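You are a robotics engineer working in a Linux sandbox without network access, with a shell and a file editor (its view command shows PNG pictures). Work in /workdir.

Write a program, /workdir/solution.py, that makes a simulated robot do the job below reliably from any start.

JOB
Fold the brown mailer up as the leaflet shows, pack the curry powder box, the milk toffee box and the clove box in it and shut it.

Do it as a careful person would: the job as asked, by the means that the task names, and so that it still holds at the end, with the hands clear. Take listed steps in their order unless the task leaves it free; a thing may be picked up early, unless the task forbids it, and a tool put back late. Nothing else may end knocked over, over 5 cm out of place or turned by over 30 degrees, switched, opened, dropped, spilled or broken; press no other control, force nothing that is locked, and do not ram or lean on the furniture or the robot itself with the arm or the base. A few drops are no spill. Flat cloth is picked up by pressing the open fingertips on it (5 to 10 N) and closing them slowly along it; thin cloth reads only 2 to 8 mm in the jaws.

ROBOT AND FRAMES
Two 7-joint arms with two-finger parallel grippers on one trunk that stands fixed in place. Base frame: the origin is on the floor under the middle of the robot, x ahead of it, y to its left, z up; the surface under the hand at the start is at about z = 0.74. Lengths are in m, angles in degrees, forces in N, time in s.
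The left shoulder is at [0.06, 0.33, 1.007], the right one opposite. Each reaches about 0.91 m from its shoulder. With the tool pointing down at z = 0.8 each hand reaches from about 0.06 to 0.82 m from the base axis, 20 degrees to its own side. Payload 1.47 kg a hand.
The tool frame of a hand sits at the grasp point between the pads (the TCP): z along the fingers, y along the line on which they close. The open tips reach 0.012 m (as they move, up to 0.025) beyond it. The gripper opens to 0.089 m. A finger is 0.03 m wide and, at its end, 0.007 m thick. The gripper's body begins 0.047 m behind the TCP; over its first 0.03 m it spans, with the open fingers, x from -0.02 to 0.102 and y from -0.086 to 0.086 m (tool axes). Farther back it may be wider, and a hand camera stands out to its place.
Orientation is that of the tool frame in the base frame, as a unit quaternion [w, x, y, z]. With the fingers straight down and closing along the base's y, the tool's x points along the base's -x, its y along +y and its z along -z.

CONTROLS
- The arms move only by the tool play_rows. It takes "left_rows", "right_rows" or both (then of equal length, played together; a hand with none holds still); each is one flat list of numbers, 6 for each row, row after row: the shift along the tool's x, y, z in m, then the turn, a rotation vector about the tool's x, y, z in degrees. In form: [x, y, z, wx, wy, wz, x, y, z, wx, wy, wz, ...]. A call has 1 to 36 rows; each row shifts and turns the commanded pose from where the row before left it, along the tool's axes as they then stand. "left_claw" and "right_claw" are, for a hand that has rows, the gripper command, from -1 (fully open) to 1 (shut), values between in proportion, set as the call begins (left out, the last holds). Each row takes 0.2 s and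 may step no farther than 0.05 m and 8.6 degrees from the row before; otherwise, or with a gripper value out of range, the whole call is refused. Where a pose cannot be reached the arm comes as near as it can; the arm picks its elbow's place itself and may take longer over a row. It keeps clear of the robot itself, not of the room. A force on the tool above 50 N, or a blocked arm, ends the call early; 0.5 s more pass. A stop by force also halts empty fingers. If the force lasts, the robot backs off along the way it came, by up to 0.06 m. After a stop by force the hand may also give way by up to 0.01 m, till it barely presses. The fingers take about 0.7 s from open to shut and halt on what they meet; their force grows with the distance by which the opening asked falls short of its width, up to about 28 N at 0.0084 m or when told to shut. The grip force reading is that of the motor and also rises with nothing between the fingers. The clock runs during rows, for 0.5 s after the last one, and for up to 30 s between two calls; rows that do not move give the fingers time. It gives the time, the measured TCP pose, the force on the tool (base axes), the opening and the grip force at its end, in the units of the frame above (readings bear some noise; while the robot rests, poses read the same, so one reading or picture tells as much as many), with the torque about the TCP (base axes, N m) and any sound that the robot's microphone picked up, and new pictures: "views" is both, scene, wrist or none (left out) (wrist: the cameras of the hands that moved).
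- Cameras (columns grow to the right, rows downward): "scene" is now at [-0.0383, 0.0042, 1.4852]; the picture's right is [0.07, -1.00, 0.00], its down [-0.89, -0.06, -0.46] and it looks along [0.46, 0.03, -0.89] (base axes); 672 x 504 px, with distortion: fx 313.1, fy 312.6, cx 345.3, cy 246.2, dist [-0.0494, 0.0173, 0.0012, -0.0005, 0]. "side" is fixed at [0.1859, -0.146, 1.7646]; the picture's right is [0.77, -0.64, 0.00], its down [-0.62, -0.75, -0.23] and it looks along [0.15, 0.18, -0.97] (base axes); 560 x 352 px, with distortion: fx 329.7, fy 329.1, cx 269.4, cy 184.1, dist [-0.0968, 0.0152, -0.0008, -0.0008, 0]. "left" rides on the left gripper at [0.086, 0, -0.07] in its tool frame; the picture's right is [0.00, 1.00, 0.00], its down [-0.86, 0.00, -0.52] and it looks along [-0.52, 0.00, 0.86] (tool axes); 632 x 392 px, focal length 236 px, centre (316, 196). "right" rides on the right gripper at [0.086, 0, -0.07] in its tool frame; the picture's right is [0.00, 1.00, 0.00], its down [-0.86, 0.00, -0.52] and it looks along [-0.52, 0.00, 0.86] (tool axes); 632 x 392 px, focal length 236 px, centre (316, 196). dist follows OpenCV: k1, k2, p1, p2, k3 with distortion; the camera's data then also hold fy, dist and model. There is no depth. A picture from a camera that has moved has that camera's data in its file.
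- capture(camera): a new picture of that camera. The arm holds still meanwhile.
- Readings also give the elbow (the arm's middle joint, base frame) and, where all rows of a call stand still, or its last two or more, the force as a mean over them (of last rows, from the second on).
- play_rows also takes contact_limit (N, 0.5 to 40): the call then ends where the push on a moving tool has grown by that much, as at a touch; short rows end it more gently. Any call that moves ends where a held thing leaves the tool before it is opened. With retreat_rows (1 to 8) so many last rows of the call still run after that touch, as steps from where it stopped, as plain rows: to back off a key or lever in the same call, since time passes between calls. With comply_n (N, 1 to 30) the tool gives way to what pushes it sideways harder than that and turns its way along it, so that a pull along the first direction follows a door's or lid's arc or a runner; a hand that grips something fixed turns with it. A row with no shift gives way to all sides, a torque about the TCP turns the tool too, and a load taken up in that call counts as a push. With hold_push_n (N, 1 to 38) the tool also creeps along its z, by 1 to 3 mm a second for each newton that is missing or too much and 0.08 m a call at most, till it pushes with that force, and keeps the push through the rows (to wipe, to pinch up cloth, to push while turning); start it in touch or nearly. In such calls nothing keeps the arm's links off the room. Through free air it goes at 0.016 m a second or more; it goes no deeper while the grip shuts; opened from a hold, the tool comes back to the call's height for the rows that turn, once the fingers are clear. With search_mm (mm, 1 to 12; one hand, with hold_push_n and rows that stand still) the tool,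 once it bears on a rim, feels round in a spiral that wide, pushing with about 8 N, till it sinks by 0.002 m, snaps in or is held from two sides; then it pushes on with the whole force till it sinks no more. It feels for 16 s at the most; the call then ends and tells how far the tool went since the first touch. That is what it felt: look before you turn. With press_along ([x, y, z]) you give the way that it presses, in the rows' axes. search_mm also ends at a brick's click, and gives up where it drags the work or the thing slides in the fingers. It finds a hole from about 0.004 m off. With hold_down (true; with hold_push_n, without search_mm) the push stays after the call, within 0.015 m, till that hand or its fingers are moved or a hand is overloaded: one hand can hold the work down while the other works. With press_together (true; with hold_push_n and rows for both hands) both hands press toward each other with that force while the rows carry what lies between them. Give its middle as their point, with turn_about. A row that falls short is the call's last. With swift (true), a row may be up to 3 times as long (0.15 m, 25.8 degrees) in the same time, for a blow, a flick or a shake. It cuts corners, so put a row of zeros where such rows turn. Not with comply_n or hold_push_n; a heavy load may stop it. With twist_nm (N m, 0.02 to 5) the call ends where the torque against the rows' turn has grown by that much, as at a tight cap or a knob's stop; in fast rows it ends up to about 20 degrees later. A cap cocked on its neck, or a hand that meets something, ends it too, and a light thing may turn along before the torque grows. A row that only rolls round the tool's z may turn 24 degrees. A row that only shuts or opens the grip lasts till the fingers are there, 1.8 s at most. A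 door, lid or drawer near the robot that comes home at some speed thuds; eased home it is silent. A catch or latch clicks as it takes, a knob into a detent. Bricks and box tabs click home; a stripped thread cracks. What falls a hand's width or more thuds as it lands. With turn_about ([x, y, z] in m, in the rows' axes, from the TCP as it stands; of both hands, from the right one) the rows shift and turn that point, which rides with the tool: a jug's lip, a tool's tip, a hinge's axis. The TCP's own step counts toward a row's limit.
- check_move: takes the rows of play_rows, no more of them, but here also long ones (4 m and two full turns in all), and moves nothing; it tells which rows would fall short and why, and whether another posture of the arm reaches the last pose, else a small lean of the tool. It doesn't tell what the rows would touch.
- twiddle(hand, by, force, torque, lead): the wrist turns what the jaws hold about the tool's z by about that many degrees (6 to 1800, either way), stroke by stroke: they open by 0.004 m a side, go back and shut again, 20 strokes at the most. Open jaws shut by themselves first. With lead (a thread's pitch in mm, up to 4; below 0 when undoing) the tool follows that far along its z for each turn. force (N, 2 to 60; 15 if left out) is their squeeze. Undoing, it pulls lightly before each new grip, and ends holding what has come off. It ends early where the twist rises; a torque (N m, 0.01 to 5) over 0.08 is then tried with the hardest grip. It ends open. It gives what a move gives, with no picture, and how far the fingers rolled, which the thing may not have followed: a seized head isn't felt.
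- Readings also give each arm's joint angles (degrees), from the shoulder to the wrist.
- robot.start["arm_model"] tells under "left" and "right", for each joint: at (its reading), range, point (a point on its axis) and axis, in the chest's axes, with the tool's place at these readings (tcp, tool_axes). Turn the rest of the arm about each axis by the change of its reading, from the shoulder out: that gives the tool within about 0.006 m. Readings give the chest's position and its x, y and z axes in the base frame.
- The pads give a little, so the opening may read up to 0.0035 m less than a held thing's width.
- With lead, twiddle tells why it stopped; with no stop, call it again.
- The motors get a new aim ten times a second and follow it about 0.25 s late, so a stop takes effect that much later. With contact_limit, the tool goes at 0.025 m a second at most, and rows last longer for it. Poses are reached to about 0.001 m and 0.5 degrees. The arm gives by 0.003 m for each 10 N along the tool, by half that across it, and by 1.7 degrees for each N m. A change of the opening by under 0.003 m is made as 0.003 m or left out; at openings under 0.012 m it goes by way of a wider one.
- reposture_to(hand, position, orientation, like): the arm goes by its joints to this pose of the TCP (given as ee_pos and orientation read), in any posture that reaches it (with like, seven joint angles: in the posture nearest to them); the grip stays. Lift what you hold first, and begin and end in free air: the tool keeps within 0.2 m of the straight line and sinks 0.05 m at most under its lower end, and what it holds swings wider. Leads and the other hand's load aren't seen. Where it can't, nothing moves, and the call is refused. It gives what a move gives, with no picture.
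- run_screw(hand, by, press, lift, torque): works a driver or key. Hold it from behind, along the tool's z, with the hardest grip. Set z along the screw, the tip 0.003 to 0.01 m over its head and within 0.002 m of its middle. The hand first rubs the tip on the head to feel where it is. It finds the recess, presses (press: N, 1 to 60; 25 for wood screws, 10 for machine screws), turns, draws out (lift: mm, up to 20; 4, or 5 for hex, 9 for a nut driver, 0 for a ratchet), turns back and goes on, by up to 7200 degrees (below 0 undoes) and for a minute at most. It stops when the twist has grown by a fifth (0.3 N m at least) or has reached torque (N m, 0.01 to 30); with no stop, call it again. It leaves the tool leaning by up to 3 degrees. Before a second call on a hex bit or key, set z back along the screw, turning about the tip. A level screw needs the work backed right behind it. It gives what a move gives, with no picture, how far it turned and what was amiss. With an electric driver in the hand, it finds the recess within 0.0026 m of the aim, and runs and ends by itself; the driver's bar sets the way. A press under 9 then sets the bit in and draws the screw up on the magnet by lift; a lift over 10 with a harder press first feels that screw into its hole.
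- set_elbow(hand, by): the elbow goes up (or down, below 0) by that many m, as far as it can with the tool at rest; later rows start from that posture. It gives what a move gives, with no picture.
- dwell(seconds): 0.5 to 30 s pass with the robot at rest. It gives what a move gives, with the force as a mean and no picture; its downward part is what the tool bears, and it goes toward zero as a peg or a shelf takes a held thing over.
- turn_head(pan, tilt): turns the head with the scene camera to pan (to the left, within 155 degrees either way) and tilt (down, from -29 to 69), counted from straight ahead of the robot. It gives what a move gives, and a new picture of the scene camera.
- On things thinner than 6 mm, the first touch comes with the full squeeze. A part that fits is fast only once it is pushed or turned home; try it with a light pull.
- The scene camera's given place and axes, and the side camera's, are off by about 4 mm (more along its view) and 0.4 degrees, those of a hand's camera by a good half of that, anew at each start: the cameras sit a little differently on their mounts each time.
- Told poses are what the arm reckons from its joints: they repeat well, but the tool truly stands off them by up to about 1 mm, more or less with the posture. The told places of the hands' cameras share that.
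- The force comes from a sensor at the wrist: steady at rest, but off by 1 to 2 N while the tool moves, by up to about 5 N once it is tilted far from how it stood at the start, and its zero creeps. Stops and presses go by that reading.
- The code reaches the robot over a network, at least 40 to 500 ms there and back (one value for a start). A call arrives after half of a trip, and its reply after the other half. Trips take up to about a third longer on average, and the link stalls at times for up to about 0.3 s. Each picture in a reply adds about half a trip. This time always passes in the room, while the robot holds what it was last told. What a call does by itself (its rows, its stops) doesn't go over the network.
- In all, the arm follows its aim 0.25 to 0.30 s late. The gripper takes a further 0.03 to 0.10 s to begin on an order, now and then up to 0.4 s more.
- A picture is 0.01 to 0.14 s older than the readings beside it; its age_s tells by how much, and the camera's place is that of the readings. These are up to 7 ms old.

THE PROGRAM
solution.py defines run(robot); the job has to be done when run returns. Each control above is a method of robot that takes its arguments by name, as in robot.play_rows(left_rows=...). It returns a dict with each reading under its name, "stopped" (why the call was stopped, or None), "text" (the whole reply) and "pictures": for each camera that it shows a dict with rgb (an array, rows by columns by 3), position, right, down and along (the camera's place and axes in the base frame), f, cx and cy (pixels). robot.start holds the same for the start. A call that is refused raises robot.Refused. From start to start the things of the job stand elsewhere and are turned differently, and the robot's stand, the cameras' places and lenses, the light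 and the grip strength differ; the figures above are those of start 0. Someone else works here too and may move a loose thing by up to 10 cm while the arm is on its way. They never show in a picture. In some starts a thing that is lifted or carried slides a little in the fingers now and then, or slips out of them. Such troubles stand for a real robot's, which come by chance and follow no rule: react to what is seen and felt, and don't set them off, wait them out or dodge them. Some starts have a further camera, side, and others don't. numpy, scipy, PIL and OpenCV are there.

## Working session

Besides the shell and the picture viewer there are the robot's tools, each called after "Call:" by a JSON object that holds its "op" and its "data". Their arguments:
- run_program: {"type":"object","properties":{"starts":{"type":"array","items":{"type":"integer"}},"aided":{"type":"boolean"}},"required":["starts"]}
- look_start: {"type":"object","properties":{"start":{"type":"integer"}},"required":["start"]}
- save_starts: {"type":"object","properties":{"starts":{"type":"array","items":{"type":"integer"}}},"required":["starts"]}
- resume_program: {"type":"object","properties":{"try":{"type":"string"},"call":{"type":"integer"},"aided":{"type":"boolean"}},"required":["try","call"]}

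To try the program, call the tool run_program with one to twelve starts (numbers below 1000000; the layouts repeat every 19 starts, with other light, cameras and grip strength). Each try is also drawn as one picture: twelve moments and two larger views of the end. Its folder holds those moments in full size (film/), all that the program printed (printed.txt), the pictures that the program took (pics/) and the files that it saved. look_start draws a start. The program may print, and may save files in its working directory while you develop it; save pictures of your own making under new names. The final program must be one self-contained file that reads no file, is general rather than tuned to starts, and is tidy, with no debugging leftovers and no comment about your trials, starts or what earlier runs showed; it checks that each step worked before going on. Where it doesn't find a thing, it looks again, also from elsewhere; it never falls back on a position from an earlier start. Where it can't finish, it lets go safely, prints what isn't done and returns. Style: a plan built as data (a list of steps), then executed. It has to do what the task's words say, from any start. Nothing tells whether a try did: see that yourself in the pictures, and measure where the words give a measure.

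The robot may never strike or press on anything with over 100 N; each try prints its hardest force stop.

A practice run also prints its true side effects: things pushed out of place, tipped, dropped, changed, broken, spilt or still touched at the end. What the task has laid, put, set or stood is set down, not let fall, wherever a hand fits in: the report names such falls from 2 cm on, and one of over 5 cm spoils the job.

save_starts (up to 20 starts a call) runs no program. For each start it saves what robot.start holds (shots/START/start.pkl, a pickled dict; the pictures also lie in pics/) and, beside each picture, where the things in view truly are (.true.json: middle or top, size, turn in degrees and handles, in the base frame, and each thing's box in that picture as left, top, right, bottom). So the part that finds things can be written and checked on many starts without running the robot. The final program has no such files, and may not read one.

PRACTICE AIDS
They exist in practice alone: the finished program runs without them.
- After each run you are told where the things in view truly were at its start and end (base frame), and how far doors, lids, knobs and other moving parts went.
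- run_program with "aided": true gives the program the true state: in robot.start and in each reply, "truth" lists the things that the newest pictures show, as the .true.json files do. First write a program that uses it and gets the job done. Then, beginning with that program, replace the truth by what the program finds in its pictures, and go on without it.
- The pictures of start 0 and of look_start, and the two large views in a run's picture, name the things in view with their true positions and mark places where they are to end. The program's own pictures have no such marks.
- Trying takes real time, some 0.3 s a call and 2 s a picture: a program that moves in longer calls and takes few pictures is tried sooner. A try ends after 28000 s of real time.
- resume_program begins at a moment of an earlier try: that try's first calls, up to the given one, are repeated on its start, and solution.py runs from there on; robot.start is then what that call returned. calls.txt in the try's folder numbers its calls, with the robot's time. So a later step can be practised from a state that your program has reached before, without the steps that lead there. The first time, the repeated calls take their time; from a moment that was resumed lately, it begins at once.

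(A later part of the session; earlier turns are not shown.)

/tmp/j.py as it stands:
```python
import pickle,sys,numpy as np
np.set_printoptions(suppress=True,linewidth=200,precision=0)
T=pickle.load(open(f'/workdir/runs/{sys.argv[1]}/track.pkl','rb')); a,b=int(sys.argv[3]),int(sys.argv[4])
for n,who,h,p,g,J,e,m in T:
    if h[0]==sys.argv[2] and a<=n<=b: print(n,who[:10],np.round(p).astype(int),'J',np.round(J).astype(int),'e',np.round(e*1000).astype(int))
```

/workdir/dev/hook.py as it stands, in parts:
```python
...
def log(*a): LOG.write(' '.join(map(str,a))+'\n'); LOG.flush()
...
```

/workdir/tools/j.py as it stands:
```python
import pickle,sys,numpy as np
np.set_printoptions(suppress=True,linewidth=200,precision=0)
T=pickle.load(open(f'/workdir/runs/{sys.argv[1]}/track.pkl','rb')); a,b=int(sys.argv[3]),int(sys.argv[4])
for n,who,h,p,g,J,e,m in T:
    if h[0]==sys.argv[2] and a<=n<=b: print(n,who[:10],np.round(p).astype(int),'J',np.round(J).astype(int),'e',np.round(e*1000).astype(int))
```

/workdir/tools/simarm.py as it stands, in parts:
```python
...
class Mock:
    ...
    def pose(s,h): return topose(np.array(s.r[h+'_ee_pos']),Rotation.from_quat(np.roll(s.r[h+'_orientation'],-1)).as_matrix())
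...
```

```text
truly, at the end (base frame, m): brown mailer middle [0.412, 0.195, 0.741], turned -82.0 degrees; curry powder box middle [0.407, 0.25, 0.753], turned 8.0 degrees; brown mailer inside top [0.416, 0.196, 0.743], turned -82.0 degrees; milk toffee box middle [0.419, 0.138, 0.752], turned 9.0 degrees; clove box middle [0.412, 0.195, 0.752], turned -172.0 degrees; brown mailer left wall top middle [0.399, 0.287, 0.803], turned to 85.0 degrees (shut 90.0, open 0.0); brown mailer right wall top middle [0.425, 0.103, 0.803], turned to 82.4 degrees (shut 90.0, open 0.0); brown mailer left lid wing middle [0.4, 0.279, 0.778], turned to 89.7 degrees (shut 90.0, open 0.0); brown mailer right lid wing middle [0.425, 0.111, 0.778], turned to 89.0 degrees (shut 90.0, open 0.0); brown mailer left outer wall middle [0.398, 0.29, 0.772], turned to 89.6 degrees (shut 90.0, open 0.0); brown mailer left inner wall middle [0.399, 0.283, 0.773], turned to 94.3 degrees (shut 90.0, open 0.0); brown mailer left front ear middle [0.367, 0.282, 0.771], turned to 89.5 degrees (shut 90.0, open 0.0); brown mailer right outer wall middle [0.426, 0.1, 0.772], turned to 89.6 degrees (shut 90.0, open 0.0); brown mailer right inner wall middle [0.425, 0.107, 0.773], turned to 96.9 degrees (shut 90.0, open 0.0); brown mailer right front ear middle [0.394, 0.099, 0.771], turned to 89.5 degrees (shut 90.0, open 0.0); brown mailer left back ear middle [0.429, 0.291, 0.77], turned to 89.5 degrees (shut 90.0, open 0.0)
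truly, parts that move: brown mailer left lid wing turns from 90 (shut) to 0 (open) degrees: 0 at the start, 0 to 152.9 on the way, 89.7 at the end; brown mailer lid turns from 90 (shut) to 0 (open) degrees: -0 at the start, -1.1 to 91.2 on the way, 91.1 at the end; brown mailer back wall turns from 90 (shut) to 0 (open) degrees: -0 at the start, -0 to 145.7 on the way, 91.2 at the end; brown mailer left back ear turns from 90 (shut) to 0 (open) degrees: 0 at the start, -20.9 to 133.3 on the way, 89.5 at the end; brown mailer tuck flap turns from 90 (shut) to 0 (open) degrees: -0 at the start, -0 to 124.8 on the way, 88.5 at the end; brown mailer left outer wall turns from 90 (shut) to 0 (open) degrees: -0 at the start, -0 to 90.4 on the way, 89.6 at the end; brown mailer right lid wing turns from 90 (shut) to 0 (open) degrees: 0 at the start, 0 to 151.2 on the way, 89 at the end; brown mailer left wall top turns from 90 (shut) to 0 (open) degrees: 0 at the start, 0 to 99 on the way, 85 at the end

start 41: the program ran to its end; ended at 1270 s after 640 calls; force stops 0; side effects: none; picture: runs/065_start41/film.png
truly, at the start (base frame, m): brown mailer middle [0.341, 0.214, 0.741], turned -70.0 degrees; curry powder box middle [0.281, -0.033, 0.75], turned -108.0 degrees; brown mailer inside top [0.345, 0.215, 0.743], turned -70.0 degrees; milk toffee box middle [0.473, -0.087, 0.749], turned 85.0 degrees; clove box middle [0.355, -0.175, 0.749], turned 33.0 degrees; brown mailer tuck flap middle [0.58, 0.3, 0.741], turned to -0.0 degrees (shut 90.0, open 0.0); brown mailer lid middle [0.504, 0.272, 0.741], turned to -0.0 degrees (shut 90.0, open 0.0); leaflet middle [0.758, 0.219, 0.873], turned -86.0 degrees; press spindle middle [0.495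, 0.505, 0.789], turned 0.0 degrees; brown mailer left lid wing middle [0.468, 0.373, 0.741], turned to 0.0 degrees (shut 90.0, open 0.0); brown mailer right lid wing middle [0.54, 0.172, 0.741], turned to 0.0 degrees (shut 90.0, open 0.0); brown mailer back wall middle [0.423, 0.243, 0.741], turned to -0.0 degrees (shut 90.0, open 0.0); spindle holder middle [0.495, 0.505, 0.766], turned -90.0 degrees; brown mailer left back ear middle [0.382, 0.353, 0.741], turned to 0.0 degrees (shut 90.0, open 0.0); brown mailer right back ear middle [0.462, 0.132, 0.741], turned to 0.0 degrees (shut 90.0, open 0.0); brown mailer right inner wall middle [0.407, 0.032, 0.741], turned to 0.0 degrees (shut 90.0, open 0.0)
truly, at the end (base frame, m): brown mailer middle [0.404, 0.162, 0.741], turned -78.0 degrees; curry powder box middle [0.396, 0.218, 0.753], turned 11.0 degrees; brown mailer inside top [0.408, 0.163, 0.743], turned -78.0 degrees; milk toffee box middle [0.416, 0.106, 0.752], turned -168.0 degrees; clove box middle [0.404, 0.163, 0.752], turned -168.0 degrees; brown mailer left wall top middle [0.385, 0.253, 0.803], turned to 83.9 degrees (shut 90.0, open 0.0); brown mailer right wall top middle [0.423, 0.071, 0.803], turned to 84.3 degrees (shut 90.0, open 0.0); brown mailer left lid wing middle [0.387, 0.245, 0.778], turned to 89.4 degrees (shut 90.0, open 0.0); brown mailer right lid wing middle [0.422, 0.08, 0.778], turned to 90.4 degrees (shut 90.0, open 0.0); brown mailer left outer wall middle [0.385, 0.256, 0.772], turned to 89.6 degrees (shut 90.0, open 0.0); brown mailer left inner wall middle [0.386, 0.249, 0.773], turned to 95.4 degrees (shut 90.0, open 0.0); brown mailer left front ear middle [0.354, 0.246, 0.771], turned to 89.5 degrees (shut 90.0,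 open 0.0); brown mailer right outer wall middle [0.424, 0.068, 0.772], turned to 89.6 degrees (shut 90.0, open 0.0); brown mailer right inner wall middle [0.423, 0.075, 0.773], turned to 95.0 degrees (shut 90.0, open 0.0); brown mailer right front ear middle [0.392, 0.065, 0.771], turned to 89.5 degrees (shut 90.0, open 0.0); brown mailer left back ear middle [0.415, 0.259, 0.77], turned to 89.5 degrees (shut 90.0, open 0.0)
truly, parts that move: brown mailer tuck flap turns from 90 (shut) to 0 (open) degrees: -0 at the start, -0.4 to 121.4 on the way, 88.5 at the end; brown mailer lid turns from 90 (shut) to 0 (open) degrees: -0 at the start, -0.9 to 91.2 on the way, 91.1 at the end; brown mailer left lid wing turns from 90 (shut) to 0 (open) degrees: 0 at the start, 0 to 152.7 on the way, 89.4 at the end; brown mailer right lid wing turns from 90 (shut) to 0 (open) degrees: 0 at the start, 0 to 154.3 on the way, 90.4 at the end; brown mailer back wall turns from 90 (shut) to 0 (open) degrees: -0 at the start, -0.1 to 146.5 on the way, 91.2 at the end; brown mailer left back ear turns from 90 (shut) to 0 (open) degrees: 0 at the start, -23 to 133.4 on the way, 89.5 at the end; brown mailer right back ear turns from 90 (shut) to 0 (open) degrees: 0 at the start, -23 to 134.3 on the way, 89.5 at the end; brown mailer right inner wall turns from 90 (shut) to 0 (open) degrees: 0 at the start, 0 to 109.5 on the way, 95 at the end

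start 42: the program ran to its end; ended at 1454 s after 604 calls; force stops 0; side effects: none; picture: runs/065_start42/film.png
truly, at the start (base frame, m): brown mailer middle [0.438, 0.212, 0.741], turned -113.0 degrees; curry powder box middle [0.377, -0.115, 0.75], turned -113.0 degrees; brown mailer inside top [0.442, 0.21, 0.743], turned -113.0 degrees; milk toffee box middle [0.469, -0.125, 0.749], turned -71.0 degrees; clove box middle [0.556, -0.093, 0.749], turned 137.0 degrees; brown mailer left outer wall middle [0.487, 0.329, 0.741], turned to -0.0 degrees (shut 90.0, open 0.0); brown mailer back wall middle [0.518, 0.178, 0.741], turned to -0.0 degrees (shut 90.0, open 0.0); brown mailer left back ear middle [0.562, 0.287, 0.741], turned to 0.0 degrees (shut 90.0, open 0.0); brown mailer left wall top middle [0.5, 0.36, 0.741], turned to 0.0 degrees (shut 90.0, open 0.0); brown mailer front wall middle [0.358, 0.245, 0.741], turned to 0.0 degrees (shut 90.0, open 0.0); brown mailer left front ear middle [0.404, 0.353, 0.741], turned to -0.0 degrees (shut 90.0, open 0.0); brown mailer left inner wall middle [0.512, 0.39, 0.741], turned to 0.0 degrees (shut 90.0, open 0.0); brown mailer lid middle [0.597, 0.145, 0.741], turned to -0.0 degrees (shut 90.0, open 0.0); brown mailer left lid wing middle [0.639, 0.244, 0.741], turned to 0.0 degrees (shut 90.0, open 0.0); brown mailer right outer wall middle [0.389, 0.095, 0.741], turned to -0.0 degrees (shut 90.0, open 0.0); brown mailer right back ear middle [0.472, 0.07, 0.741], turned to 0.0 degrees (shut 90.0, open 0.0)
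truly, at the end (base frame, m): brown mailer middle [0.395, 0.167, 0.741], turned -90.0 degrees; curry powder box middle [0.399, 0.221, 0.753], turned 0.0 degrees; brown mailer inside top [0.399, 0.167, 0.743], turned -90.0 degrees; milk toffee box middle [0.395, 0.115, 0.752], turned 1.0 degrees; clove box middle [0.395, 0.166, 0.752], turned -180.0 degrees; brown mailer left wall top middle [0.394, 0.259, 0.803], turned to 86.8 degrees (shut 90.0, open 0.0); brown mailer right wall top middle [0.395, 0.074, 0.803], turned to 84.3 degrees (shut 90.0, open 0.0); brown mailer left lid wing middle [0.395, 0.251, 0.778], turned to 90.2 degrees (shut 90.0, open 0.0); brown mailer right lid wing middle [0.395, 0.082, 0.778], turned to 90.0 degrees (shut 90.0, open 0.0); brown mailer left outer wall middle [0.394, 0.263, 0.772], turned to 89.6 degrees (shut 90.0, open 0.0); brown mailer right outer wall middle [0.395, 0.071, 0.772], turned to 89.6 degrees (shut 90.0, open 0.0); brown mailer left inner wall middle [0.394, 0.255, 0.773], turned to 92.6 degrees (shut 90.0, open 0.0); brown mailer right inner wall middle [0.395, 0.078, 0.773], turned to 95.0 degrees (shut 90.0, open 0.0); brown mailer right front ear middle [0.363, 0.074, 0.771], turned to 89.5 degrees (shut 90.0, open 0.0); brown mailer left back ear middle [0.425, 0.259, 0.77], turned to 89.5 degrees (shut 90.0, open 0.0); brown mailer right back ear middle [0.426, 0.074, 0.77], turned to 89.5 degrees (shut 90.0, open 0.0)
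truly, parts that move: brown mailer left outer wall turns from 90 (shut) to 0 (open) degrees: -0 at the start, -0 to 90.4 on the way, 89.6 at the end; brown mailer back wall turns from 90 (shut) to 0 (open) degrees: -0 at the start, -0.1 to 146.5 on the way, 91.2 at the end; brown mailer left back ear turns from 90 (shut) to 0 (open) degrees: 0 at the start, -23.3 to 134.5 on the way, 89.5 at the end; brown mailer left wall top turns from 90 (shut) to 0 (open) degrees: 0 at the start, 0 to 99.2 on the way, 86.8 at the end; brown mailer front wall turns from 90 (shut) to 0 (open) degrees: 0 at the start, 0 to 141.5 on the way, 89.2 at the end; brown mailer left front ear turns from 90 (shut) to 0 (open) degrees: -0 at the start, -13.7 to 140 on the way, 89.5 at the end; brown mailer left inner wall turns from 90 (shut) to 0 (open) degrees: 0 at the start, 0 to 109.8 on the way, 92.6 at the end; brown mailer lid turns from 90 (shut) to 0 (open) degrees: -0 at the start, -1.2 to 91.2 on the way, 91 at the end

start 43: the program ran to its end; ended at 1510 s after 725 calls; force stops 0; side effects: none; picture: runs/065_start43/film.png
truly, at the start (base frame, m): brown mailer middle [0.365, 0.168, 0.741], turned -102.0 degrees; curry powder box middle [0.295, -0.126, 0.75], turned 116.0 degrees; brown mailer inside top [0.369, 0.167, 0.743], turned -102.0 degrees; milk toffee box middle [0.62, -0.108, 0.749], turned -75.0 degrees; clove box middle [0.452, -0.088, 0.749], turned -144.0 degrees; brown mailer left back ear middle [0.474, 0.265, 0.741], turned to 0.0 degrees (shut 90.0, open 0.0); brown mailer left lid wing middle [0.557, 0.237, 0.741], turned to 0.0 degrees (shut 90.0, open 0.0); brown mailer back wall middle [0.451, 0.15, 0.741], turned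 to -0.0 degrees (shut 90.0, open 0.0); brown mailer left outer wall middle [0.392, 0.292, 0.741], turned to -0.0 degrees (shut 90.0, open 0.0); brown mailer lid middle [0.534, 0.132, 0.741], turned to -0.0 degrees (shut 90.0, open 0.0); brown mailer left wall top middle [0.399, 0.325, 0.741], turned to 0.0 degrees (shut 90.0, open 0.0); brown mailer left inner wall middle [0.406, 0.357, 0.741], turned to 0.0 degrees (shut 90.0, open 0.0); brown mailer left front ear middle [0.306, 0.3, 0.741], turned to -0.0 degrees (shut 90.0, open 0.0); brown mailer right inner wall middle [0.325, -0.022, 0.741], turned to 0.0 degrees (shut 90.0, open 0.0); brown mailer tuck flap middle [0.614, 0.115, 0.741], turned to -0.0 degrees (shut 90.0, open 0.0); brown mailer right back ear middle [0.425, 0.035, 0.741], turned to 0.0 degrees (shut 90.0, open 0.0)
truly, at the end (base frame, m): brown mailer middle [0.41, 0.172, 0.741], turned -78.0 degrees; curry powder box middle [0.4, 0.228, 0.753], turned -168.0 degrees; brown mailer inside top [0.414, 0.173, 0.743], turned -78.0 degrees; milk toffee box middle [0.421, 0.116, 0.752], turned 13.0 degrees; clove box middle [0.41, 0.173, 0.752], turned 12.0 degrees; brown mailer left wall top middle [0.39, 0.263, 0.803], turned to 88.3 degrees (shut 90.0, open 0.0); brown mailer right wall top middle [0.429, 0.082, 0.803], turned to 82.0 degrees (shut 90.0, open 0.0); brown mailer left lid wing middle [0.392, 0.255, 0.778], turned to 90.2 degrees (shut 90.0, open 0.0); brown mailer right lid wing middle [0.428, 0.09, 0.778], turned to 89.0 degrees (shut 90.0, open 0.0); brown mailer left outer wall middle [0.389, 0.266, 0.772], turned to 89.5 degrees (shut 90.0, open 0.0); brown mailer right outer wall middle [0.43, 0.079, 0.772], turned to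 89.6 degrees (shut 90.0, open 0.0); brown mailer left inner wall middle [0.391, 0.259, 0.773], turned to 91.0 degrees (shut 90.0, open 0.0); brown mailer right inner wall middle [0.428, 0.086, 0.773], turned to 97.2 degrees (shut 90.0, open 0.0); brown mailer left front ear middle [0.359, 0.256, 0.771], turned to 89.5 degrees (shut 90.0, open 0.0); brown mailer right front ear middle [0.398, 0.075, 0.771], turned to 89.5 degrees (shut 90.0, open 0.0); brown mailer left back ear middle [0.42, 0.269, 0.77], turned to 89.5 degrees (shut 90.0, open 0.0)
truly, parts that move: brown mailer left back ear turns from 90 (shut) to 0 (open) degrees: 0 at the start, -22.7 to 133.5 on the way, 89.5 at the end; brown mailer left lid wing turns from 90 (shut) to 0 (open) degrees: 0 at the start, 0 to 154 on the way, 90.2 at the end; brown mailer back wall turns from 90 (shut) to 0 (open) degrees: -0 at the start, -0 to 146.3 on the way, 91.2 at the end; brown mailer left outer wall turns from 90 (shut) to 0 (open) degrees: -0 at the start, -0 to 90.4 on the way, 89.5 at the end; brown mailer lid turns from 90 (shut) to 0 (open) degrees: -0 at the start, -0.9 to 91.2 on the way, 91.1 at the end; brown mailer left wall top turns from 90 (shut) to 0 (open) degrees: 0 at the start, 0 to 98.9 on the way, 88.3 at the end; brown mailer left inner wall turns from 90 (shut) to 0 (open) degrees: 0 at the start, 0 to 110.9 on the way, 91 at the end; brown mailer left front ear turns from 90 (shut) to 0 (open) degrees: -0 at the start, -19.2 to 137.9 on the way, 89.5 at the end

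start 44: the program ran to its end; ended at 1239 s after 633 calls; force stops 0; side effects: none; picture: runs/065_start44/film.png
truly, at the start (base frame, m): brown mailer middle [0.373, 0.201, 0.741], turned -100.0 degrees; curry powder box middle [0.313, -0.089, 0.75], turned 121.0 degrees; brown mailer inside top [0.377, 0.2, 0.743], turned -100.0 degrees; milk toffee box middle [0.53, -0.023, 0.749], turned -25.0 degrees; clove box middle [0.469, -0.116, 0.749], turned -96.0 degrees; brown mailer left outer wall middle [0.394, 0.326, 0.741], turned to -0.0 degrees (shut 90.0, open 0.0); brown mailer back wall middle [0.459, 0.186, 0.741], turned to -0.0 degrees (shut 90.0, open 0.0); brown mailer left back ear middle [0.477, 0.302, 0.741], turned to 0.0 degrees (shut 90.0, open 0.0); brown mailer left wall top middle [0.4, 0.359, 0.741], turned to 0.0 degrees (shut 90.0, open 0.0); brown mailer front wall middle [0.287, 0.216, 0.741], turned to 0.0 degrees (shut 90.0, open 0.0); brown mailer left front ear middle [0.308, 0.331, 0.741], turned to -0.0 degrees (shut 90.0, open 0.0); brown mailer right inner wall middle [0.34, 0.01, 0.741], turned to 0.0 degrees (shut 90.0, open 0.0); brown mailer left inner wall middle [0.406, 0.392, 0.741], turned to 0.0 degrees (shut 90.0, open 0.0); brown mailer right wall top middle [0.345, 0.043, 0.741], turned to 0.0 degrees (shut 90.0, open 0.0); brown mailer lid middle [0.543, 0.172, 0.741], turned to -0.0 degrees (shut 90.0, open 0.0); brown mailer left lid wing middle [0.562, 0.277, 0.741], turned to 0.0 degrees (shut 90.0, open 0.0)
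truly, at the end (base frame, m): brown mailer middle [0.399, 0.154, 0.741], turned -81.0 degrees; curry powder box middle [0.392, 0.21, 0.753], turned -170.0 degrees; brown mailer inside top [0.403, 0.155, 0.743], turned -81.0 degrees; milk toffee box middle [0.408, 0.098, 0.752], turned 11.0 degrees; clove box middle [0.402, 0.154, 0.752], turned 10.0 degrees; brown mailer left wall top middle [0.385, 0.246, 0.803], turned to 86.0 degrees (shut 90.0, open 0.0); brown mailer right wall top middle [0.414, 0.062, 0.803], turned to 84.5 degrees (shut 90.0, open 0.0); brown mailer left lid wing middle [0.386, 0.238, 0.778], turned to 89.3 degrees (shut 90.0, open 0.0); brown mailer right lid wing middle [0.413, 0.07, 0.778], turned to 89.0 degrees (shut 90.0, open 0.0); brown mailer left outer wall middle [0.384, 0.249, 0.772], turned to 89.6 degrees (shut 90.0, open 0.0); brown mailer right outer wall middle [0.414, 0.059, 0.772], turned to 89.6 degrees (shut 90.0, open 0.0); brown mailer left inner wall middle [0.385, 0.242, 0.773], turned to 93.3 degrees (shut 90.0, open 0.0); brown mailer right inner wall middle [0.413, 0.066, 0.773], turned to 94.8 degrees (shut 90.0, open 0.0); brown mailer left front ear middle [0.353, 0.241, 0.771], turned to 89.5 degrees (shut 90.0, open 0.0); brown mailer right front ear middle [0.382, 0.058, 0.771], turned to 89.5 degrees (shut 90.0, open 0.0); brown mailer left back ear middle [0.415, 0.25, 0.77], turned to 89.5 degrees (shut 90.0, open 0.0)
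truly, parts that move: brown mailer left outer wall turns from 90 (shut) to 0 (open) degrees: -0 at the start, -0 to 90.4 on the way, 89.6 at the end; brown mailer back wall turns from 90 (shut) to 0 (open) degrees: -0 at the start, -0 to 146.7 on the way, 91.2 at the end; brown mailer left back ear turns from 90 (shut) to 0 (open) degrees: 0 at the start, -23.6 to 130.3 on the way, 89.5 at the end; brown mailer left wall top turns from 90 (shut) to 0 (open) degrees: 0 at the start, 0 to 99.2 on the way, 86 at the end; brown mailer front wall turns from 90 (shut) to 0 (open) degrees: 0 at the start, 0 to 141.7 on the way, 89.2 at the end; brown mailer left front ear turns from 90 (shut) to 0 (open) degrees: -0 at the start, -14.2 to 139.8 on the way, 89.5 at the end; brown mailer right inner wall turns from 90 (shut) to 0 (open) degrees: 0 at the start, 0 to 99.6 on the way, 94.8 at the end; brown mailer left inner wall turns from 90 (shut) to 0 (open) degrees: 0 at the start, 0 to 109.9 on the way, 93.3 at the end
```

```bash
cd /workdir; cat > tools/o.sh <<'E'
# usage: o.sh RUNNO : outcome and snags of each start
cd /workdir; for r in runs/$1_*; do echo "--- ${r#runs/}"; grep -h "^== [A-Z]\|^!!" $r/log.txt | sed 's/the force on the tool changed by as much as was asked.*@/TOUCH @/; s/; the commanded pose.*@/ @/; s/stopped in row//; s/ [lr]\(I\|O\|Top\|FE\|BE\)=[0-9]*//g' | cut -c1-140; done
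E
sh tools/o.sh 065
```

```text
--- 065_start26
== END lW=89 rW=92
--- 065_start27
== END lW=90 rW=89
--- 065_start29
!! fold the right ears in: the right hand did not get where it was sent @ 206 fold_ears:1151 fold_ear:1130 traced:1795 go:459
== END lW=89 rW=89
--- 065_start32
== END lW=89 rW=89
--- 065_start34
!! pack the curry powder box:  6 (right hand): the held thing left the tool @ 389 pack:1380 traced:1795 go:459 play:597
== END lW=90 rW=90
--- 065_start38
!! pack the milk toffee box: the right fingers shut to 0 mm, not on what they should @ 421 pack:1363 pick_up:1355 grasp:1060
== END lW=89 rW=89
--- 065_start41
== END lW=89 rW=90
--- 065_start42
== END lW=90 rW=90
--- 065_start43
!! pack the milk toffee box:  18 (right hand): the held thing left the tool @ 421 pack:1380 traced:1795 go:459 play:597
!! pack the milk toffee box: the right fingers shut to 0 mm, not on what they should @ 450 pack:1363 pick_up:1355 grasp:1060
!! pack the clove box:  7 (right hand): the held thing left the tool @ 510 pack:1380 traced:1795 go:459 play:597
== END lW=90 rW=89
--- 065_start44
== END lW=89 rW=89
```

```bash
cd /workdir && mkdir -p keep && cp -r src keep/src_065 && for s in 26 43; do echo "--- $s"; sed -n '/^== 13/,$p' runs/065_start$s/log.txt | grep "traced\|  T \|shut_lid\|pin" | sed 's/ traced//' | cut -c1-100 | sed -n '3,5p;14,40p'; done; grep -B6 "^!! fold the right" runs/065_start29/log.txt | cut -c1-150; ls runs/065_start26/cap_* | tail -12 | tr '\n' ' '; ls runs/065_start26/pics/*png | tail -12 | tr '\n' ' '
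```

```text
--- 26
552 l[-19.7 149.2 269.4] F[-1. 0.5 0.6] g0.0  
553 l[-20.3 149.1 198.9] F[-0.9 0.6 0.3]  
554 r[-20.5 -159.6 198.4] F[0.1 -0.2 -0.1]  
564 l[57.2 29.3 196.2] F[-1. 0.6 0.5] (19)  
565 l[41.9 29.3 169.4] F[-1.3 0.7 3.1] (19)  
566 l[19. 29.3 162.8] F[-1.3 0.2 4. ] g33.1 (19)  
567 l[3.9 29.2 153.3] F[-1. -0.2 5.3] g33.1 (19)  
568 l[-8.7 29.7 138.7] F[-1.1 1.1 3.9] g37.8 (19)  
569 l[-18.4 29.6 123.9] F[-2.4 0.4 5.2] g43.3 (19)  
570 l[-23.4 29.2 106.9] F[-3. 0.1 5.9] g52.3 (19)  
      T [-2.  -0.9  0.2] F=90 lW=88 Lid=50 rW=92 T=88
573 l[-22.1 29.4 104.3] F[-3. -0.8 3.4] g46.8 (19)  
      T [-2.  -0.9  0.2] F=90 lW=88 Lid=51 rW=92 T=97
576 l[-21.4 30. 104.1] F[-3.7 -1.5 3.2] g42.5 (19) HELD 
577 l[-18.3 30.1 104.1] F[-4.1 0.9 3.3] g42.1 (19)  
      T [-2.6 -1.   0.1] F=90 lW=88 Lid=52 rW=92 T=107
580 l[-17.1 30. 104.2] F[-3.6 0.9 3.6] g37.1 (19) HELD 
581 l[-16.6 30.3 103.5] F[-4.5 2.5 4.5] g37.4 (19)  
      T [-3.  -1.3  0.1] F=90 lW=88 Lid=52 rW=92 T=115
584 l[-25.6 30.1 77.3] F[-1.5 1.9 2.5] g37.8 (19)  
      T [-3.1 -1.6  0.3] F=90 lW=88 Lid=70 rW=92 T=115
587 l[-29.4 30. 78.9] F[0.4 1. 3.1] g46.4 (19)  
      T [-3.1 -1.6  0.3] F=90 lW=88 Lid=71 rW=92 T=103
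590 l[-33.6 29.6 69.4] F[-1.4 0.2 3.3] (19)  
      T [-3.1 -1.6  0.3] F=90 lW=89 Lid=87 rW=92 T=93
593 l[-28.6 28.8 59.4] F[1.8 2. 8.5] (19)  
      T [-3.1 -1.6  0.3] F=89 lW=89 Lid=91 rW=92 T=88
596 shut_lid l[-28.8 28.7 59.3] F[3.3 2.4 11.6] (19)  
597 l[-30.7 28.8 61.2] F[-1.5 0.8 3.4] (19) HELD 
598 l[-28.5 28.6 71.9] F[-1.3 0.1 0.4] (19)  
--- 43
663 l[-20.8 149.4 269.7] F[-1.2 -0.2 0.3] g0.0  
664 l[-20.5 149.8 199.2] F[-1.2 -0.2 0. ]  
665 r[-20.4 -161.1 197.5] F[-0.1 -0.9 1.3]  
675 l[58.7 31.6 197.1] F[-1. -0.1 0.5] (19)  
676 l[44.3 31. 170. ] F[-1.6 0.1 3.2] (19)  
677 l[20.4 31.2 161.9] F[-0.8 -0. 3. ] g32.3 (19)  
678 l[5.9 31.1 152.5] F[-1.1 0.9 4.3] g33.1 (19)  
679 l[-7. 31.1 139.1] F[-1.6 1.6 4.7] g38.0 (19)  
680 l[-16.7 30.6 124. ] F[-1.9 0.2 5. ] g43.7 (19)  
681 l[-21.1 30.3 107.3] F[-2.9 -0.8 5.4] g52.8 (19)  
      T [ 0.4 -0.1  0. ] F=90 lW=90 Lid=47 rW=89 T=96
684 l[-19.8 30.6 104.3] F[-3.2 -1.8 3.4] g47.5 (20)  
      T [ 0.4 -0.1  0. ] F=90 lW=90 Lid=49 rW=89 T=104
687 l[-18.4 30.7 103.7] F[-2.9 -0.3 2.8] g43.3 (21)  
      T [ 0.1 -0.4 -0. ] F=90 lW=90 Lid=49 rW=89 T=112
690 l[-15. 30.7 105.4] F[-3.4 0.8 3.3] g37.6 (21) HELD 
691 l[-16. 30.4 103.9] F[-2.5 3. 5.1] g37.6 (21)  
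      T [-0.3 -0.4  0.1] F=90 lW=90 Lid=49 rW=89 T=120
694 l[-25.8 29.7 77.2] F[-1.9 -0.1 3.1] g37.6 (21)  
      T [-0.3 -0.8  0. ] F=90 lW=90 Lid=69 rW=89 T=120
697 l[-30.4 29.7 78.3] F[-0.5 0.2 3.2] g46.7 (20)  
      T [-0.7 -0.7  0.1] F=90 lW=90 Lid=70 rW=89 T=103
700 l[-34.4 29.3 69.7] F[-1.3 0. 3.4] (20)  
      T [-0.7 -0.7  0.1] F=89 lW=90 Lid=87 rW=89 T=93
703 l[-29.1 28.8 60. ] F[1.9 1.7 8.5] (20)  
      T [-0.7 -0.7  0.1] F=89 lW=90 Lid=91 rW=89 T=88
706 shut_lid l[-29.2 28.9 59.8] F[4. 1. 10.2] (20)  
707 l[-34.6 28.8 68.4] F[-1.2 -0.2 0.4] ERR[-5 -1 -5 0 1 0] J[50 -7 -29 148 1 45 -57] (20)  
      T [-0.7 -0.7  0.1] F=89 lW=90 Lid=91 rW=89 T=88
710 l[-34.4 29.4 188.9] F[-1. -0.3 0.2] (20)  
201 traced (25) r[94.9 -136.6 18.4] F[0.3 -1.3 0. ]  
202 traced (25) r[15.5 -62.9 12.8] F[-0.9 -0.2 0.2]  
203 fold_ear (25) r[15.7 -63.2 12.8] F[-0.7 -0.2 0.3]  
204 traced (25) r[29.7 -125.2 12.2] F[-0.2 0.4 0.4]  
205 traced (25) r[4.3 -185.5 91.8] F[0.2 0.2 0. ]  
206 traced (24) r[-10.1 -163.8 156.2] F[-0.1 0.5 -0.1] g0.0 ERR[85 12 17 9 1 -4] J[105 -1 -50 124 175 -41 -74]  
!! fold the right ears in: the right hand did not get where it was sent @ 206 fold_ears:1151 fold_ear:1130 traced:1795 go:459
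runs/065_start26/cap_586_right.pkl runs/065_start26/cap_588_left.pkl runs/065_start26/cap_589_right.pkl runs/065_start26/cap_591_left.pkl runs/065_start26/cap_592_right.pkl runs/065_start26/cap_594_left.pkl runs/065_start26/cap_595_right.pkl runs/065_start26/cap_599_left.pkl runs/065_start26/cap_600_right.pkl runs/065_start26/cap_613_right.pkl runs/065_start26/cap_615_left.pkl runs/065_start26/cap_616_right.pkl runs/065_start26/pics/645_right.png runs/065_start26/pics/647_left.png runs/065_start26/pics/648_right.png runs/065_start26/pics/650_left.png runs/065_start26/pics/651_right.png runs/065_start26/pics/653_left.png runs/065_start26/pics/654_right.png runs/065_start26/pics/658_left.png runs/065_start26/pics/659_right.png runs/065_start26/pics/673_right.png runs/065_start26/pics/675_left.png runs/065_start26/pics/676_right.png 
```

```bash
cd /workdir && python3 - <<'E'
from PIL import Image
d='runs/065_start26/pics/'
ims=[Image.open(d+n) for n in('650_left.png','653_left.png','651_right.png','654_right.png')]
W=Image.new('RGB',(1264,784))
for i,m in enumerate(ims): W.paste(m,(632*(i%2),392*(i//2)))
W.save('/tmp/m.png')
E
python3 tools/j.py 065_start29 r 170 206 | cut -c1-110 | grep -v "^$" | awk 'NR%2==1' | tail -16; sed -n '/^== 3/,/^!!/p' runs/065_start29/log.txt | grep "PLACE\|ELBOW" | cut -c1-140
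```

```text
170 traced [ 334  -71 1085  -89    0    0] J [-55 -64  52 112  49 110  85] e [ -48 -101 1164]
176 traced [277 152 843  91   0 -10] J [-48 -50 101 117  66  61 -69] e [ -57 -124 1187]
178 traced [274 154 792  92   0 -10] J [-51 -53 108 118  72  56 -73] e [ -54 -108 1170]
180 traced [273  97 792  78  -2 -10] J [-43 -51 103 130  74  53 -64] e [ -77 -133 1183]
182 traced [290 -15 965  78   0   0] J [-28 -48  65 130  43  79 -60] e [ -98 -194 1220]
185 traced [291 -16 964 180   0   0] J [ -13  -31   58  132   28   68 -150] e [ -53 -259 1273]
200 traced [380 -66 799   3 -39 -29] J [-44 -42 100 155 156  31 -80] e [ -50 -153 1220]
202 traced [329  48 770 -42 -25 -38] J [-68 -25 128 142 157  25 -42] e [  41 -172 1259]
204 traced [329 -13 771 -35 -28 -30] J [-58 -23 117 148 161  19 -56] e [  26 -188 1266]
206 traced [288 -35 920 -48 -11 -12] J [105  -1 -50 124 175 -41 -74] e [  92 -292 1301]
   PLACE [332.8 199.2   1.6] -> [340.8 127.2 -12. ] crowding [0.] [0.5] depth [95.8]
```

View /tmp/m.png

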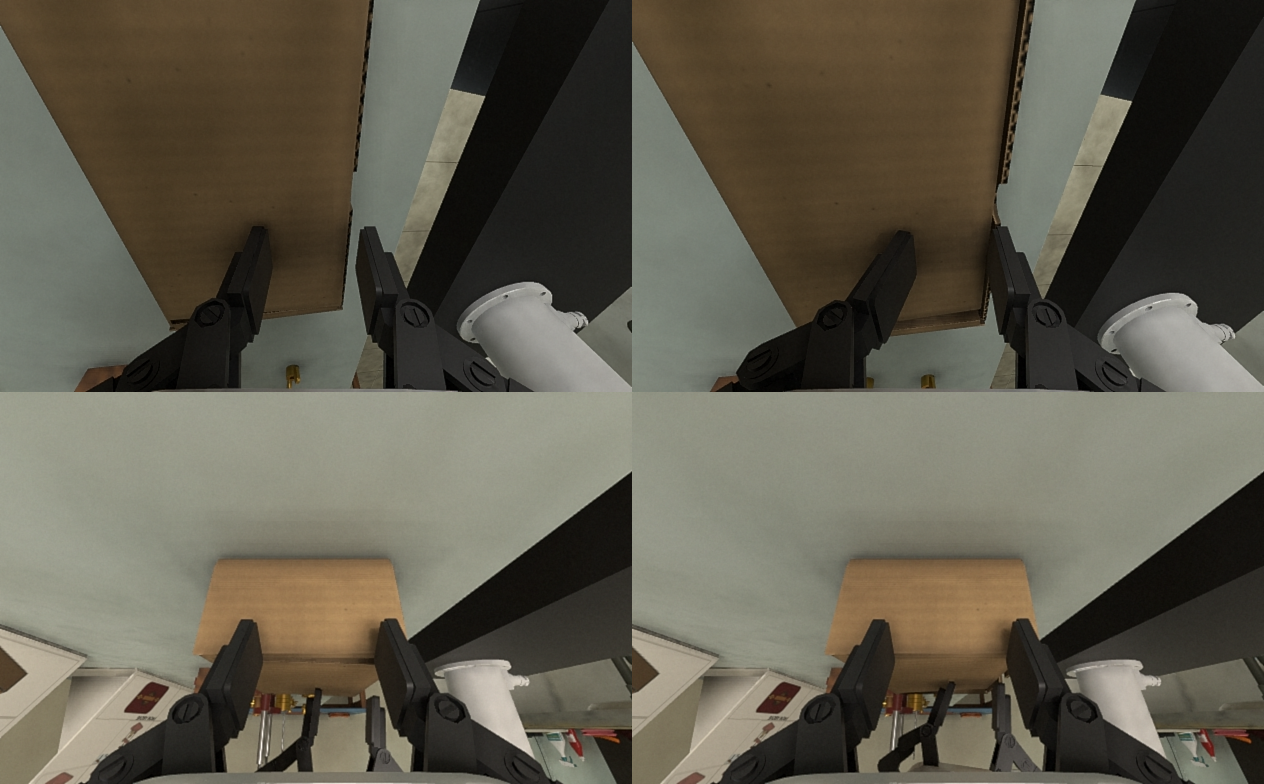

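```bash
cd /workdir && wc -l src/*.py && cat src/i_plan.py && cat src/a_geometry.py
```

```text
  156 src/a_geometry.py
  237 src/b_vision.py
  214 src/c_arms.py
  117 src/d_table.py
  183 src/e_job.py
  380 src/f_fold.py
  242 src/g_shut.py
   76 src/h_check.py
   79 src/i_plan.py
 1684 total
# ---------------------------------------------------------------- the plan

def on_right(zones):
    return [Zone(zone.u, (-zone.v[1], -zone.v[0]), zone.height) for zone in zones]


EAR_ZONES = [Zone((-110, 110), (92, 205), 3), Zone((-130, 125), (92, 245), 35), Zone((-170, 155), (92, 272), 65),
             Zone((-110, 150), (250, 298), 100)]
WALL_ZONES = [Zone((-42, 42), (220, 265), 3), Zone((-82, 82), (200, 280), 35), Zone((-60, 60), (220, 345), 65),
              Zone((-50, 50), (345, 382), 100)]
WING_ZONES = [Zone((-90, 125), (96, 260), 100), Zone((0, 145), (260, 355), 150)]
GRIP_REACH = [Reach(LEFT, -10, 92, 250, 600)]
BACK_WALL_ROOM = Needs(75, [Zone((281, 320), (-75, 5), 3), Zone((250, 335), (-115, 45), 35),
                            Zone((281, 365), (-100, 30), 100), Zone((-75, 55), (-250, -224), 35),
                            Zone((-32, 12), (-300, -250), 35)],
                       [Reach(LEFT, -20, 150, 170, 600), Reach(LEFT, 314, -35, 0, 678)])
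EAR_ROOM = Needs(90, EAR_ZONES + on_right(EAR_ZONES), [Reach(LEFT, -87, 220, 232, 600), Reach(LEFT, -87, 150, 228, 600)])
LEFT_WALL_ROOM = Needs(90, WALL_ZONES + [Zone((120, 225), (-200, -20), 150)],
                       GRIP_REACH + [Reach(LEFT, 0, 160, 250, 600), Reach(RIGHT, 165, -55, 0, 725)])
RIGHT_WALL_ROOM = Needs(90, on_right(WALL_ZONES), GRIP_REACH)
PACKING_ROOM = Needs(90, [Zone((-100, 150), (-170, -92), 3)], GRIP_REACH)
LID_ROOM = Needs(90, WING_ZONES + on_right(WING_ZONES) + [Zone((57, 230), (-100, 20), 150)],
                 GRIP_REACH + [Reach(LEFT, -65, 100, 275, 600), Reach(RIGHT, 52, -35, 0, 635)])

# The room that a step needs is made first. `elbows` names the postures of the left and the right arm.
# `act` and `check` are a function with its arguments after the job.
Step = namedtuple("Step", "name room elbows act check")
PLAN = [
    Step("find the blank and the boxes", None, (), (survey,), (survey_made,)),
    Step("raise the front wall", None, ("up", "in"), (raise_front_wall,), (front_wall_stands,)),
    Step("raise the back wall", BACK_WALL_ROOM, ("up", "in"), (raise_back_wall,), (back_wall_stands,)),
    Step("fold the right ears in", EAR_ROOM, ("out", "in"), (fold_ears, RIGHT), (ears_in, RIGHT)),
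    Step("fold the left ears in", EAR_ROOM, ("out", "in"), (fold_ears, LEFT), (ears_in, LEFT)),
    Step("fold and lock the left wall", LEFT_WALL_ROOM, ("out", "in"), (fold_left_wall,), (side_wall_locked, LEFT)),
    Step("fold and lock the right wall", RIGHT_WALL_ROOM, ("out", "in"), (fold_right_wall,), (side_wall_locked, RIGHT)),
    *(Step(f"pack the {name}", PACKING_ROOM, ("out", "out"), (pack, name, v), (box_inside, name))
      for name, v in zip(BOXES, (54, -54, 0))),
    *(Step(f"fold the {name} wing in", LID_ROOM, ("out", "out"), (fold_wing, side),
           (lid_part_folded, f"{name} wing", 90, 85)) for side, name in SIDE_NAME.items()),
    Step("fold the flap", LID_ROOM, ("out", "out"), (fold_flap,), (lid_part_folded, "flap", 64, 50)),
    Step("shut the lid", None, ("out", "out"), (shut_lid,), (lid_shut,)),
]
TRIES = 3


def attempt(job, what, function, *arguments):
    """Gives what the function gives; after a snag it frees the hands and gives None."""
    troubles = (Snag, job.robot.Refused)
    try:
        return function(job, *arguments)
    except troubles as trouble:
        print(f"{what}: {trouble}")
    for _ in range(TRIES):
        try:
            return job.let_go()
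        except troubles as trouble:
            print(f"letting go: {trouble}")


def carry_out(job, step):
    for hand, elbow in zip((job.left, job.right), step.elbows):
        hand.posture = POSTURES[hand.side][elbow]
    for _ in range(TRIES):
        if step.room:
            attempt(job, f"making room to {step.name}", make_room, step.room)
        attempt(job, step.name, *step.act)
        verdicts = (attempt(job, f"checking after: {step.name}", *step.check) for _ in range(2))
        if next((verdict for verdict in verdicts if verdict is not None), False):
            return True
    return False


def run(robot):
    job = Job(robot)
    for index, step in enumerate(PLAN):
        if not carry_out(job, step):
            print("Not done:", "; ".join(later.name for later in PLAN[index:]))
            return
    print("The mailer is folded, packed and shut.")
"""Fold a card mailer, pack three small boxes in it and shut it.

Lengths are in mm and angles in degrees. The mailer's frame lies under the middle of its floor:
u points to the lid, v to the left and z up from the table. A side is +1 (left) or -1 (right).
"""
import contextlib
import copy
from collections import namedtuple

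import cv2
import numpy as np
from scipy import ndimage
from scipy.spatial.transform import Rotation

LEFT, RIGHT = 1, -1
SIDE_NAME = {LEFT: "left", RIGHT: "right"}


class Snag(Exception):
    """A step met something that it did not expect."""


# ---------------------------------------------------------------- geometry

def sin(angle):
    return np.sin(np.radians(angle))


def cos(angle):
    return np.cos(np.radians(angle))


def about_z(angle):
    return np.array([[cos(angle), -sin(angle), 0], [sin(angle), cos(angle), 0], [0, 0, 1]])


def wrapped(angle, period=360):
    return (angle + period / 2) % period - period / 2


class Frame:
    """Level axes on the table."""

    def __init__(self, x, y, z, yaw):
        self.origin, self.yaw, self.axes = np.array([x, y, z], float), yaw, about_z(yaw)

    def turned(self, angle):
        return Frame(*self.origin, self.yaw + angle)

    def to_base(self, points):
        return self.origin + np.asarray(points, float) @ self.axes.T

    def from_base(self, points):
        return (np.asarray(points, float) - self.origin) @ self.axes


# A flat piece hinged on its parent at `hinge`; the outline's first axis points away from the hinge.
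Panel = namedtuple("Panel", "parent hinge heading outline")


def mirrored(half):
    return half + [(a, -b) for a, b in reversed(half)]


def mailer_panels():
    panels = {
        "floor": Panel(None, (0, 0), 0, mirrored([(-56.5, 95.8), (56.5, 95.8)])),
        "front wall": Panel("floor", (-56.5, 0), 180, mirrored([(0, 92.4), (60.5, 92.4), (60.5, 10), (52, 4)])),
        "back wall": Panel("floor", (56.5, 0), 0, mirrored([(0, 92.4), (60.9, 92.4)])),
        "lid": Panel("back wall", (60.9, 0), 0, mirrored([(0, 84.4), (109.6, 84.4)])),
        "flap": Panel("lid", (109.6, 0), 0, mirrored([(0, 80), (35, 80), (45, 77), (51.5, 70), (54, 61)])),
    }
    ear = [(0, 2.5), (52, 2.5), (52, 42), (27, 56), (0, 58)]
    wing = [(0, 2), (10, 5), (20, 10), (30, 18), (40, 30), (52, 51), (52, 84), (0, 102)]
    lining = mirrored([(0, 53), (58, 50.5), (58, 40), (60.5, 38), (60.5, 21), (58, 19)])
    for side, name in SIDE_NAME.items():
        for part, parent, sign, offset, outline in (("back ear", "back wall", side, 92.4, ear),
                                                    ("front ear", "front wall", -side, 92.4, ear),
                                                    ("wing", "lid", side, 84.4, wing)):
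            panels[f"{name} {part}"] = Panel(parent, (0, sign * offset), 90 * sign,
                                             [(a, -sign * b) for a, b in outline])
        panels[f"{name} wall"] = Panel("floor", (0, side * 95.8), 90 * side, mirrored([(0, 58), (60.9, 58)]))
        panels[f"{name} ridge"] = Panel(f"{name} wall", (60.9, 0), 0, mirrored([(0, 53.5), (7, 53.5)]))
        panels[f"{name} lining"] = Panel(f"{name} ridge", (7, 0), 0, lining)
    return panels


class Body:
    """A thing of hinged panels; `state` holds its place and the angle of each fold."""

    def __init__(self, panels, thickness, z):
        self.panels, self.thickness = panels, thickness
        self.state = dict.fromkeys(panels, 0.0) | {"x": 0.0, "y": 0.0, "z": z, "yaw": 0.0}
        rim = []
        for index, panel in enumerate(panels.values()):
            corners = np.array(panel.outline, float)
            for a, b in zip(corners, np.roll(corners, -1, 0)):
                length = np.linalg.norm(b - a)
                count = int(length / 4)
                rim += [[index, *(a + (b - a) * (k + 0.5) / count), *((b - a) / length)] for k in range(count)]
        self.rim = np.array(rim)

    def changed(self, changes):
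        other = copy.copy(self)
        other.state = self.state | changes
        return other

    @property
    def place(self):
        return np.array([self.state[key] for key in ("x", "y", "yaw")])

    def moved(self, place):
        return self.changed(dict(zip(("x", "y", "yaw"), place)))

    @property
    def frame(self):
        return Frame(*(self.state[key] for key in ("x", "y", "z", "yaw")))

    def placements(self):
        """The axes and the origin of each panel's middle plane, in the base frame."""
        frame, placed = self.frame, {}
        for name, panel in self.panels.items():
            axes, origin = placed[panel.parent] if panel.parent else (
                frame.axes, frame.to_base([0, 0, self.thickness / 2]))
            c, s = cos(self.state[name]), sin(self.state[name])
            placed[name] = (axes @ about_z(panel.heading) @ [[c, 0, -s], [0, 1, 0], [s, 0, c]],
                            origin + axes[:, :2] @ panel.hinge)
        return placed

    def corners(self):
        """The corners of both faces of each panel."""
        return {name: np.concatenate([origin + self.panels[name].outline @ axes[:, :2].T
                                      + axes[:, 2] * face * self.thickness for face in (-0.5, 0.5)])
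                for name, (axes, origin) in self.placements().items()}

    def above(self, height):
        """The panels that reach higher than this."""
        return [name for name, corners in self.corners().items() if corners[:, 2].max() > self.state["z"] + height]

    def family(self, names):
        """These panels and all that hang on them."""
        members = []
        for name, panel in self.panels.items():
            if name in names or panel.parent in members:
                members.append(name)
        return members

    def rim_points(self, picks, face, ahead=0):
        """Points on the panels' edges; face is -0.5 for the underside and 0.5 for the top."""
        axes, origins = (np.array(part) for part in zip(*self.placements().values()))
        rim = self.rim[picks]
        panel = rim[:, 0].astype(int)
        local = np.column_stack([rim[:, 1:3] + ahead * rim[:, 3:], np.ones(len(rim)) * face * self.thickness])
        return origins[panel] + np.einsum("nij,nj->ni", axes[panel], local)
```

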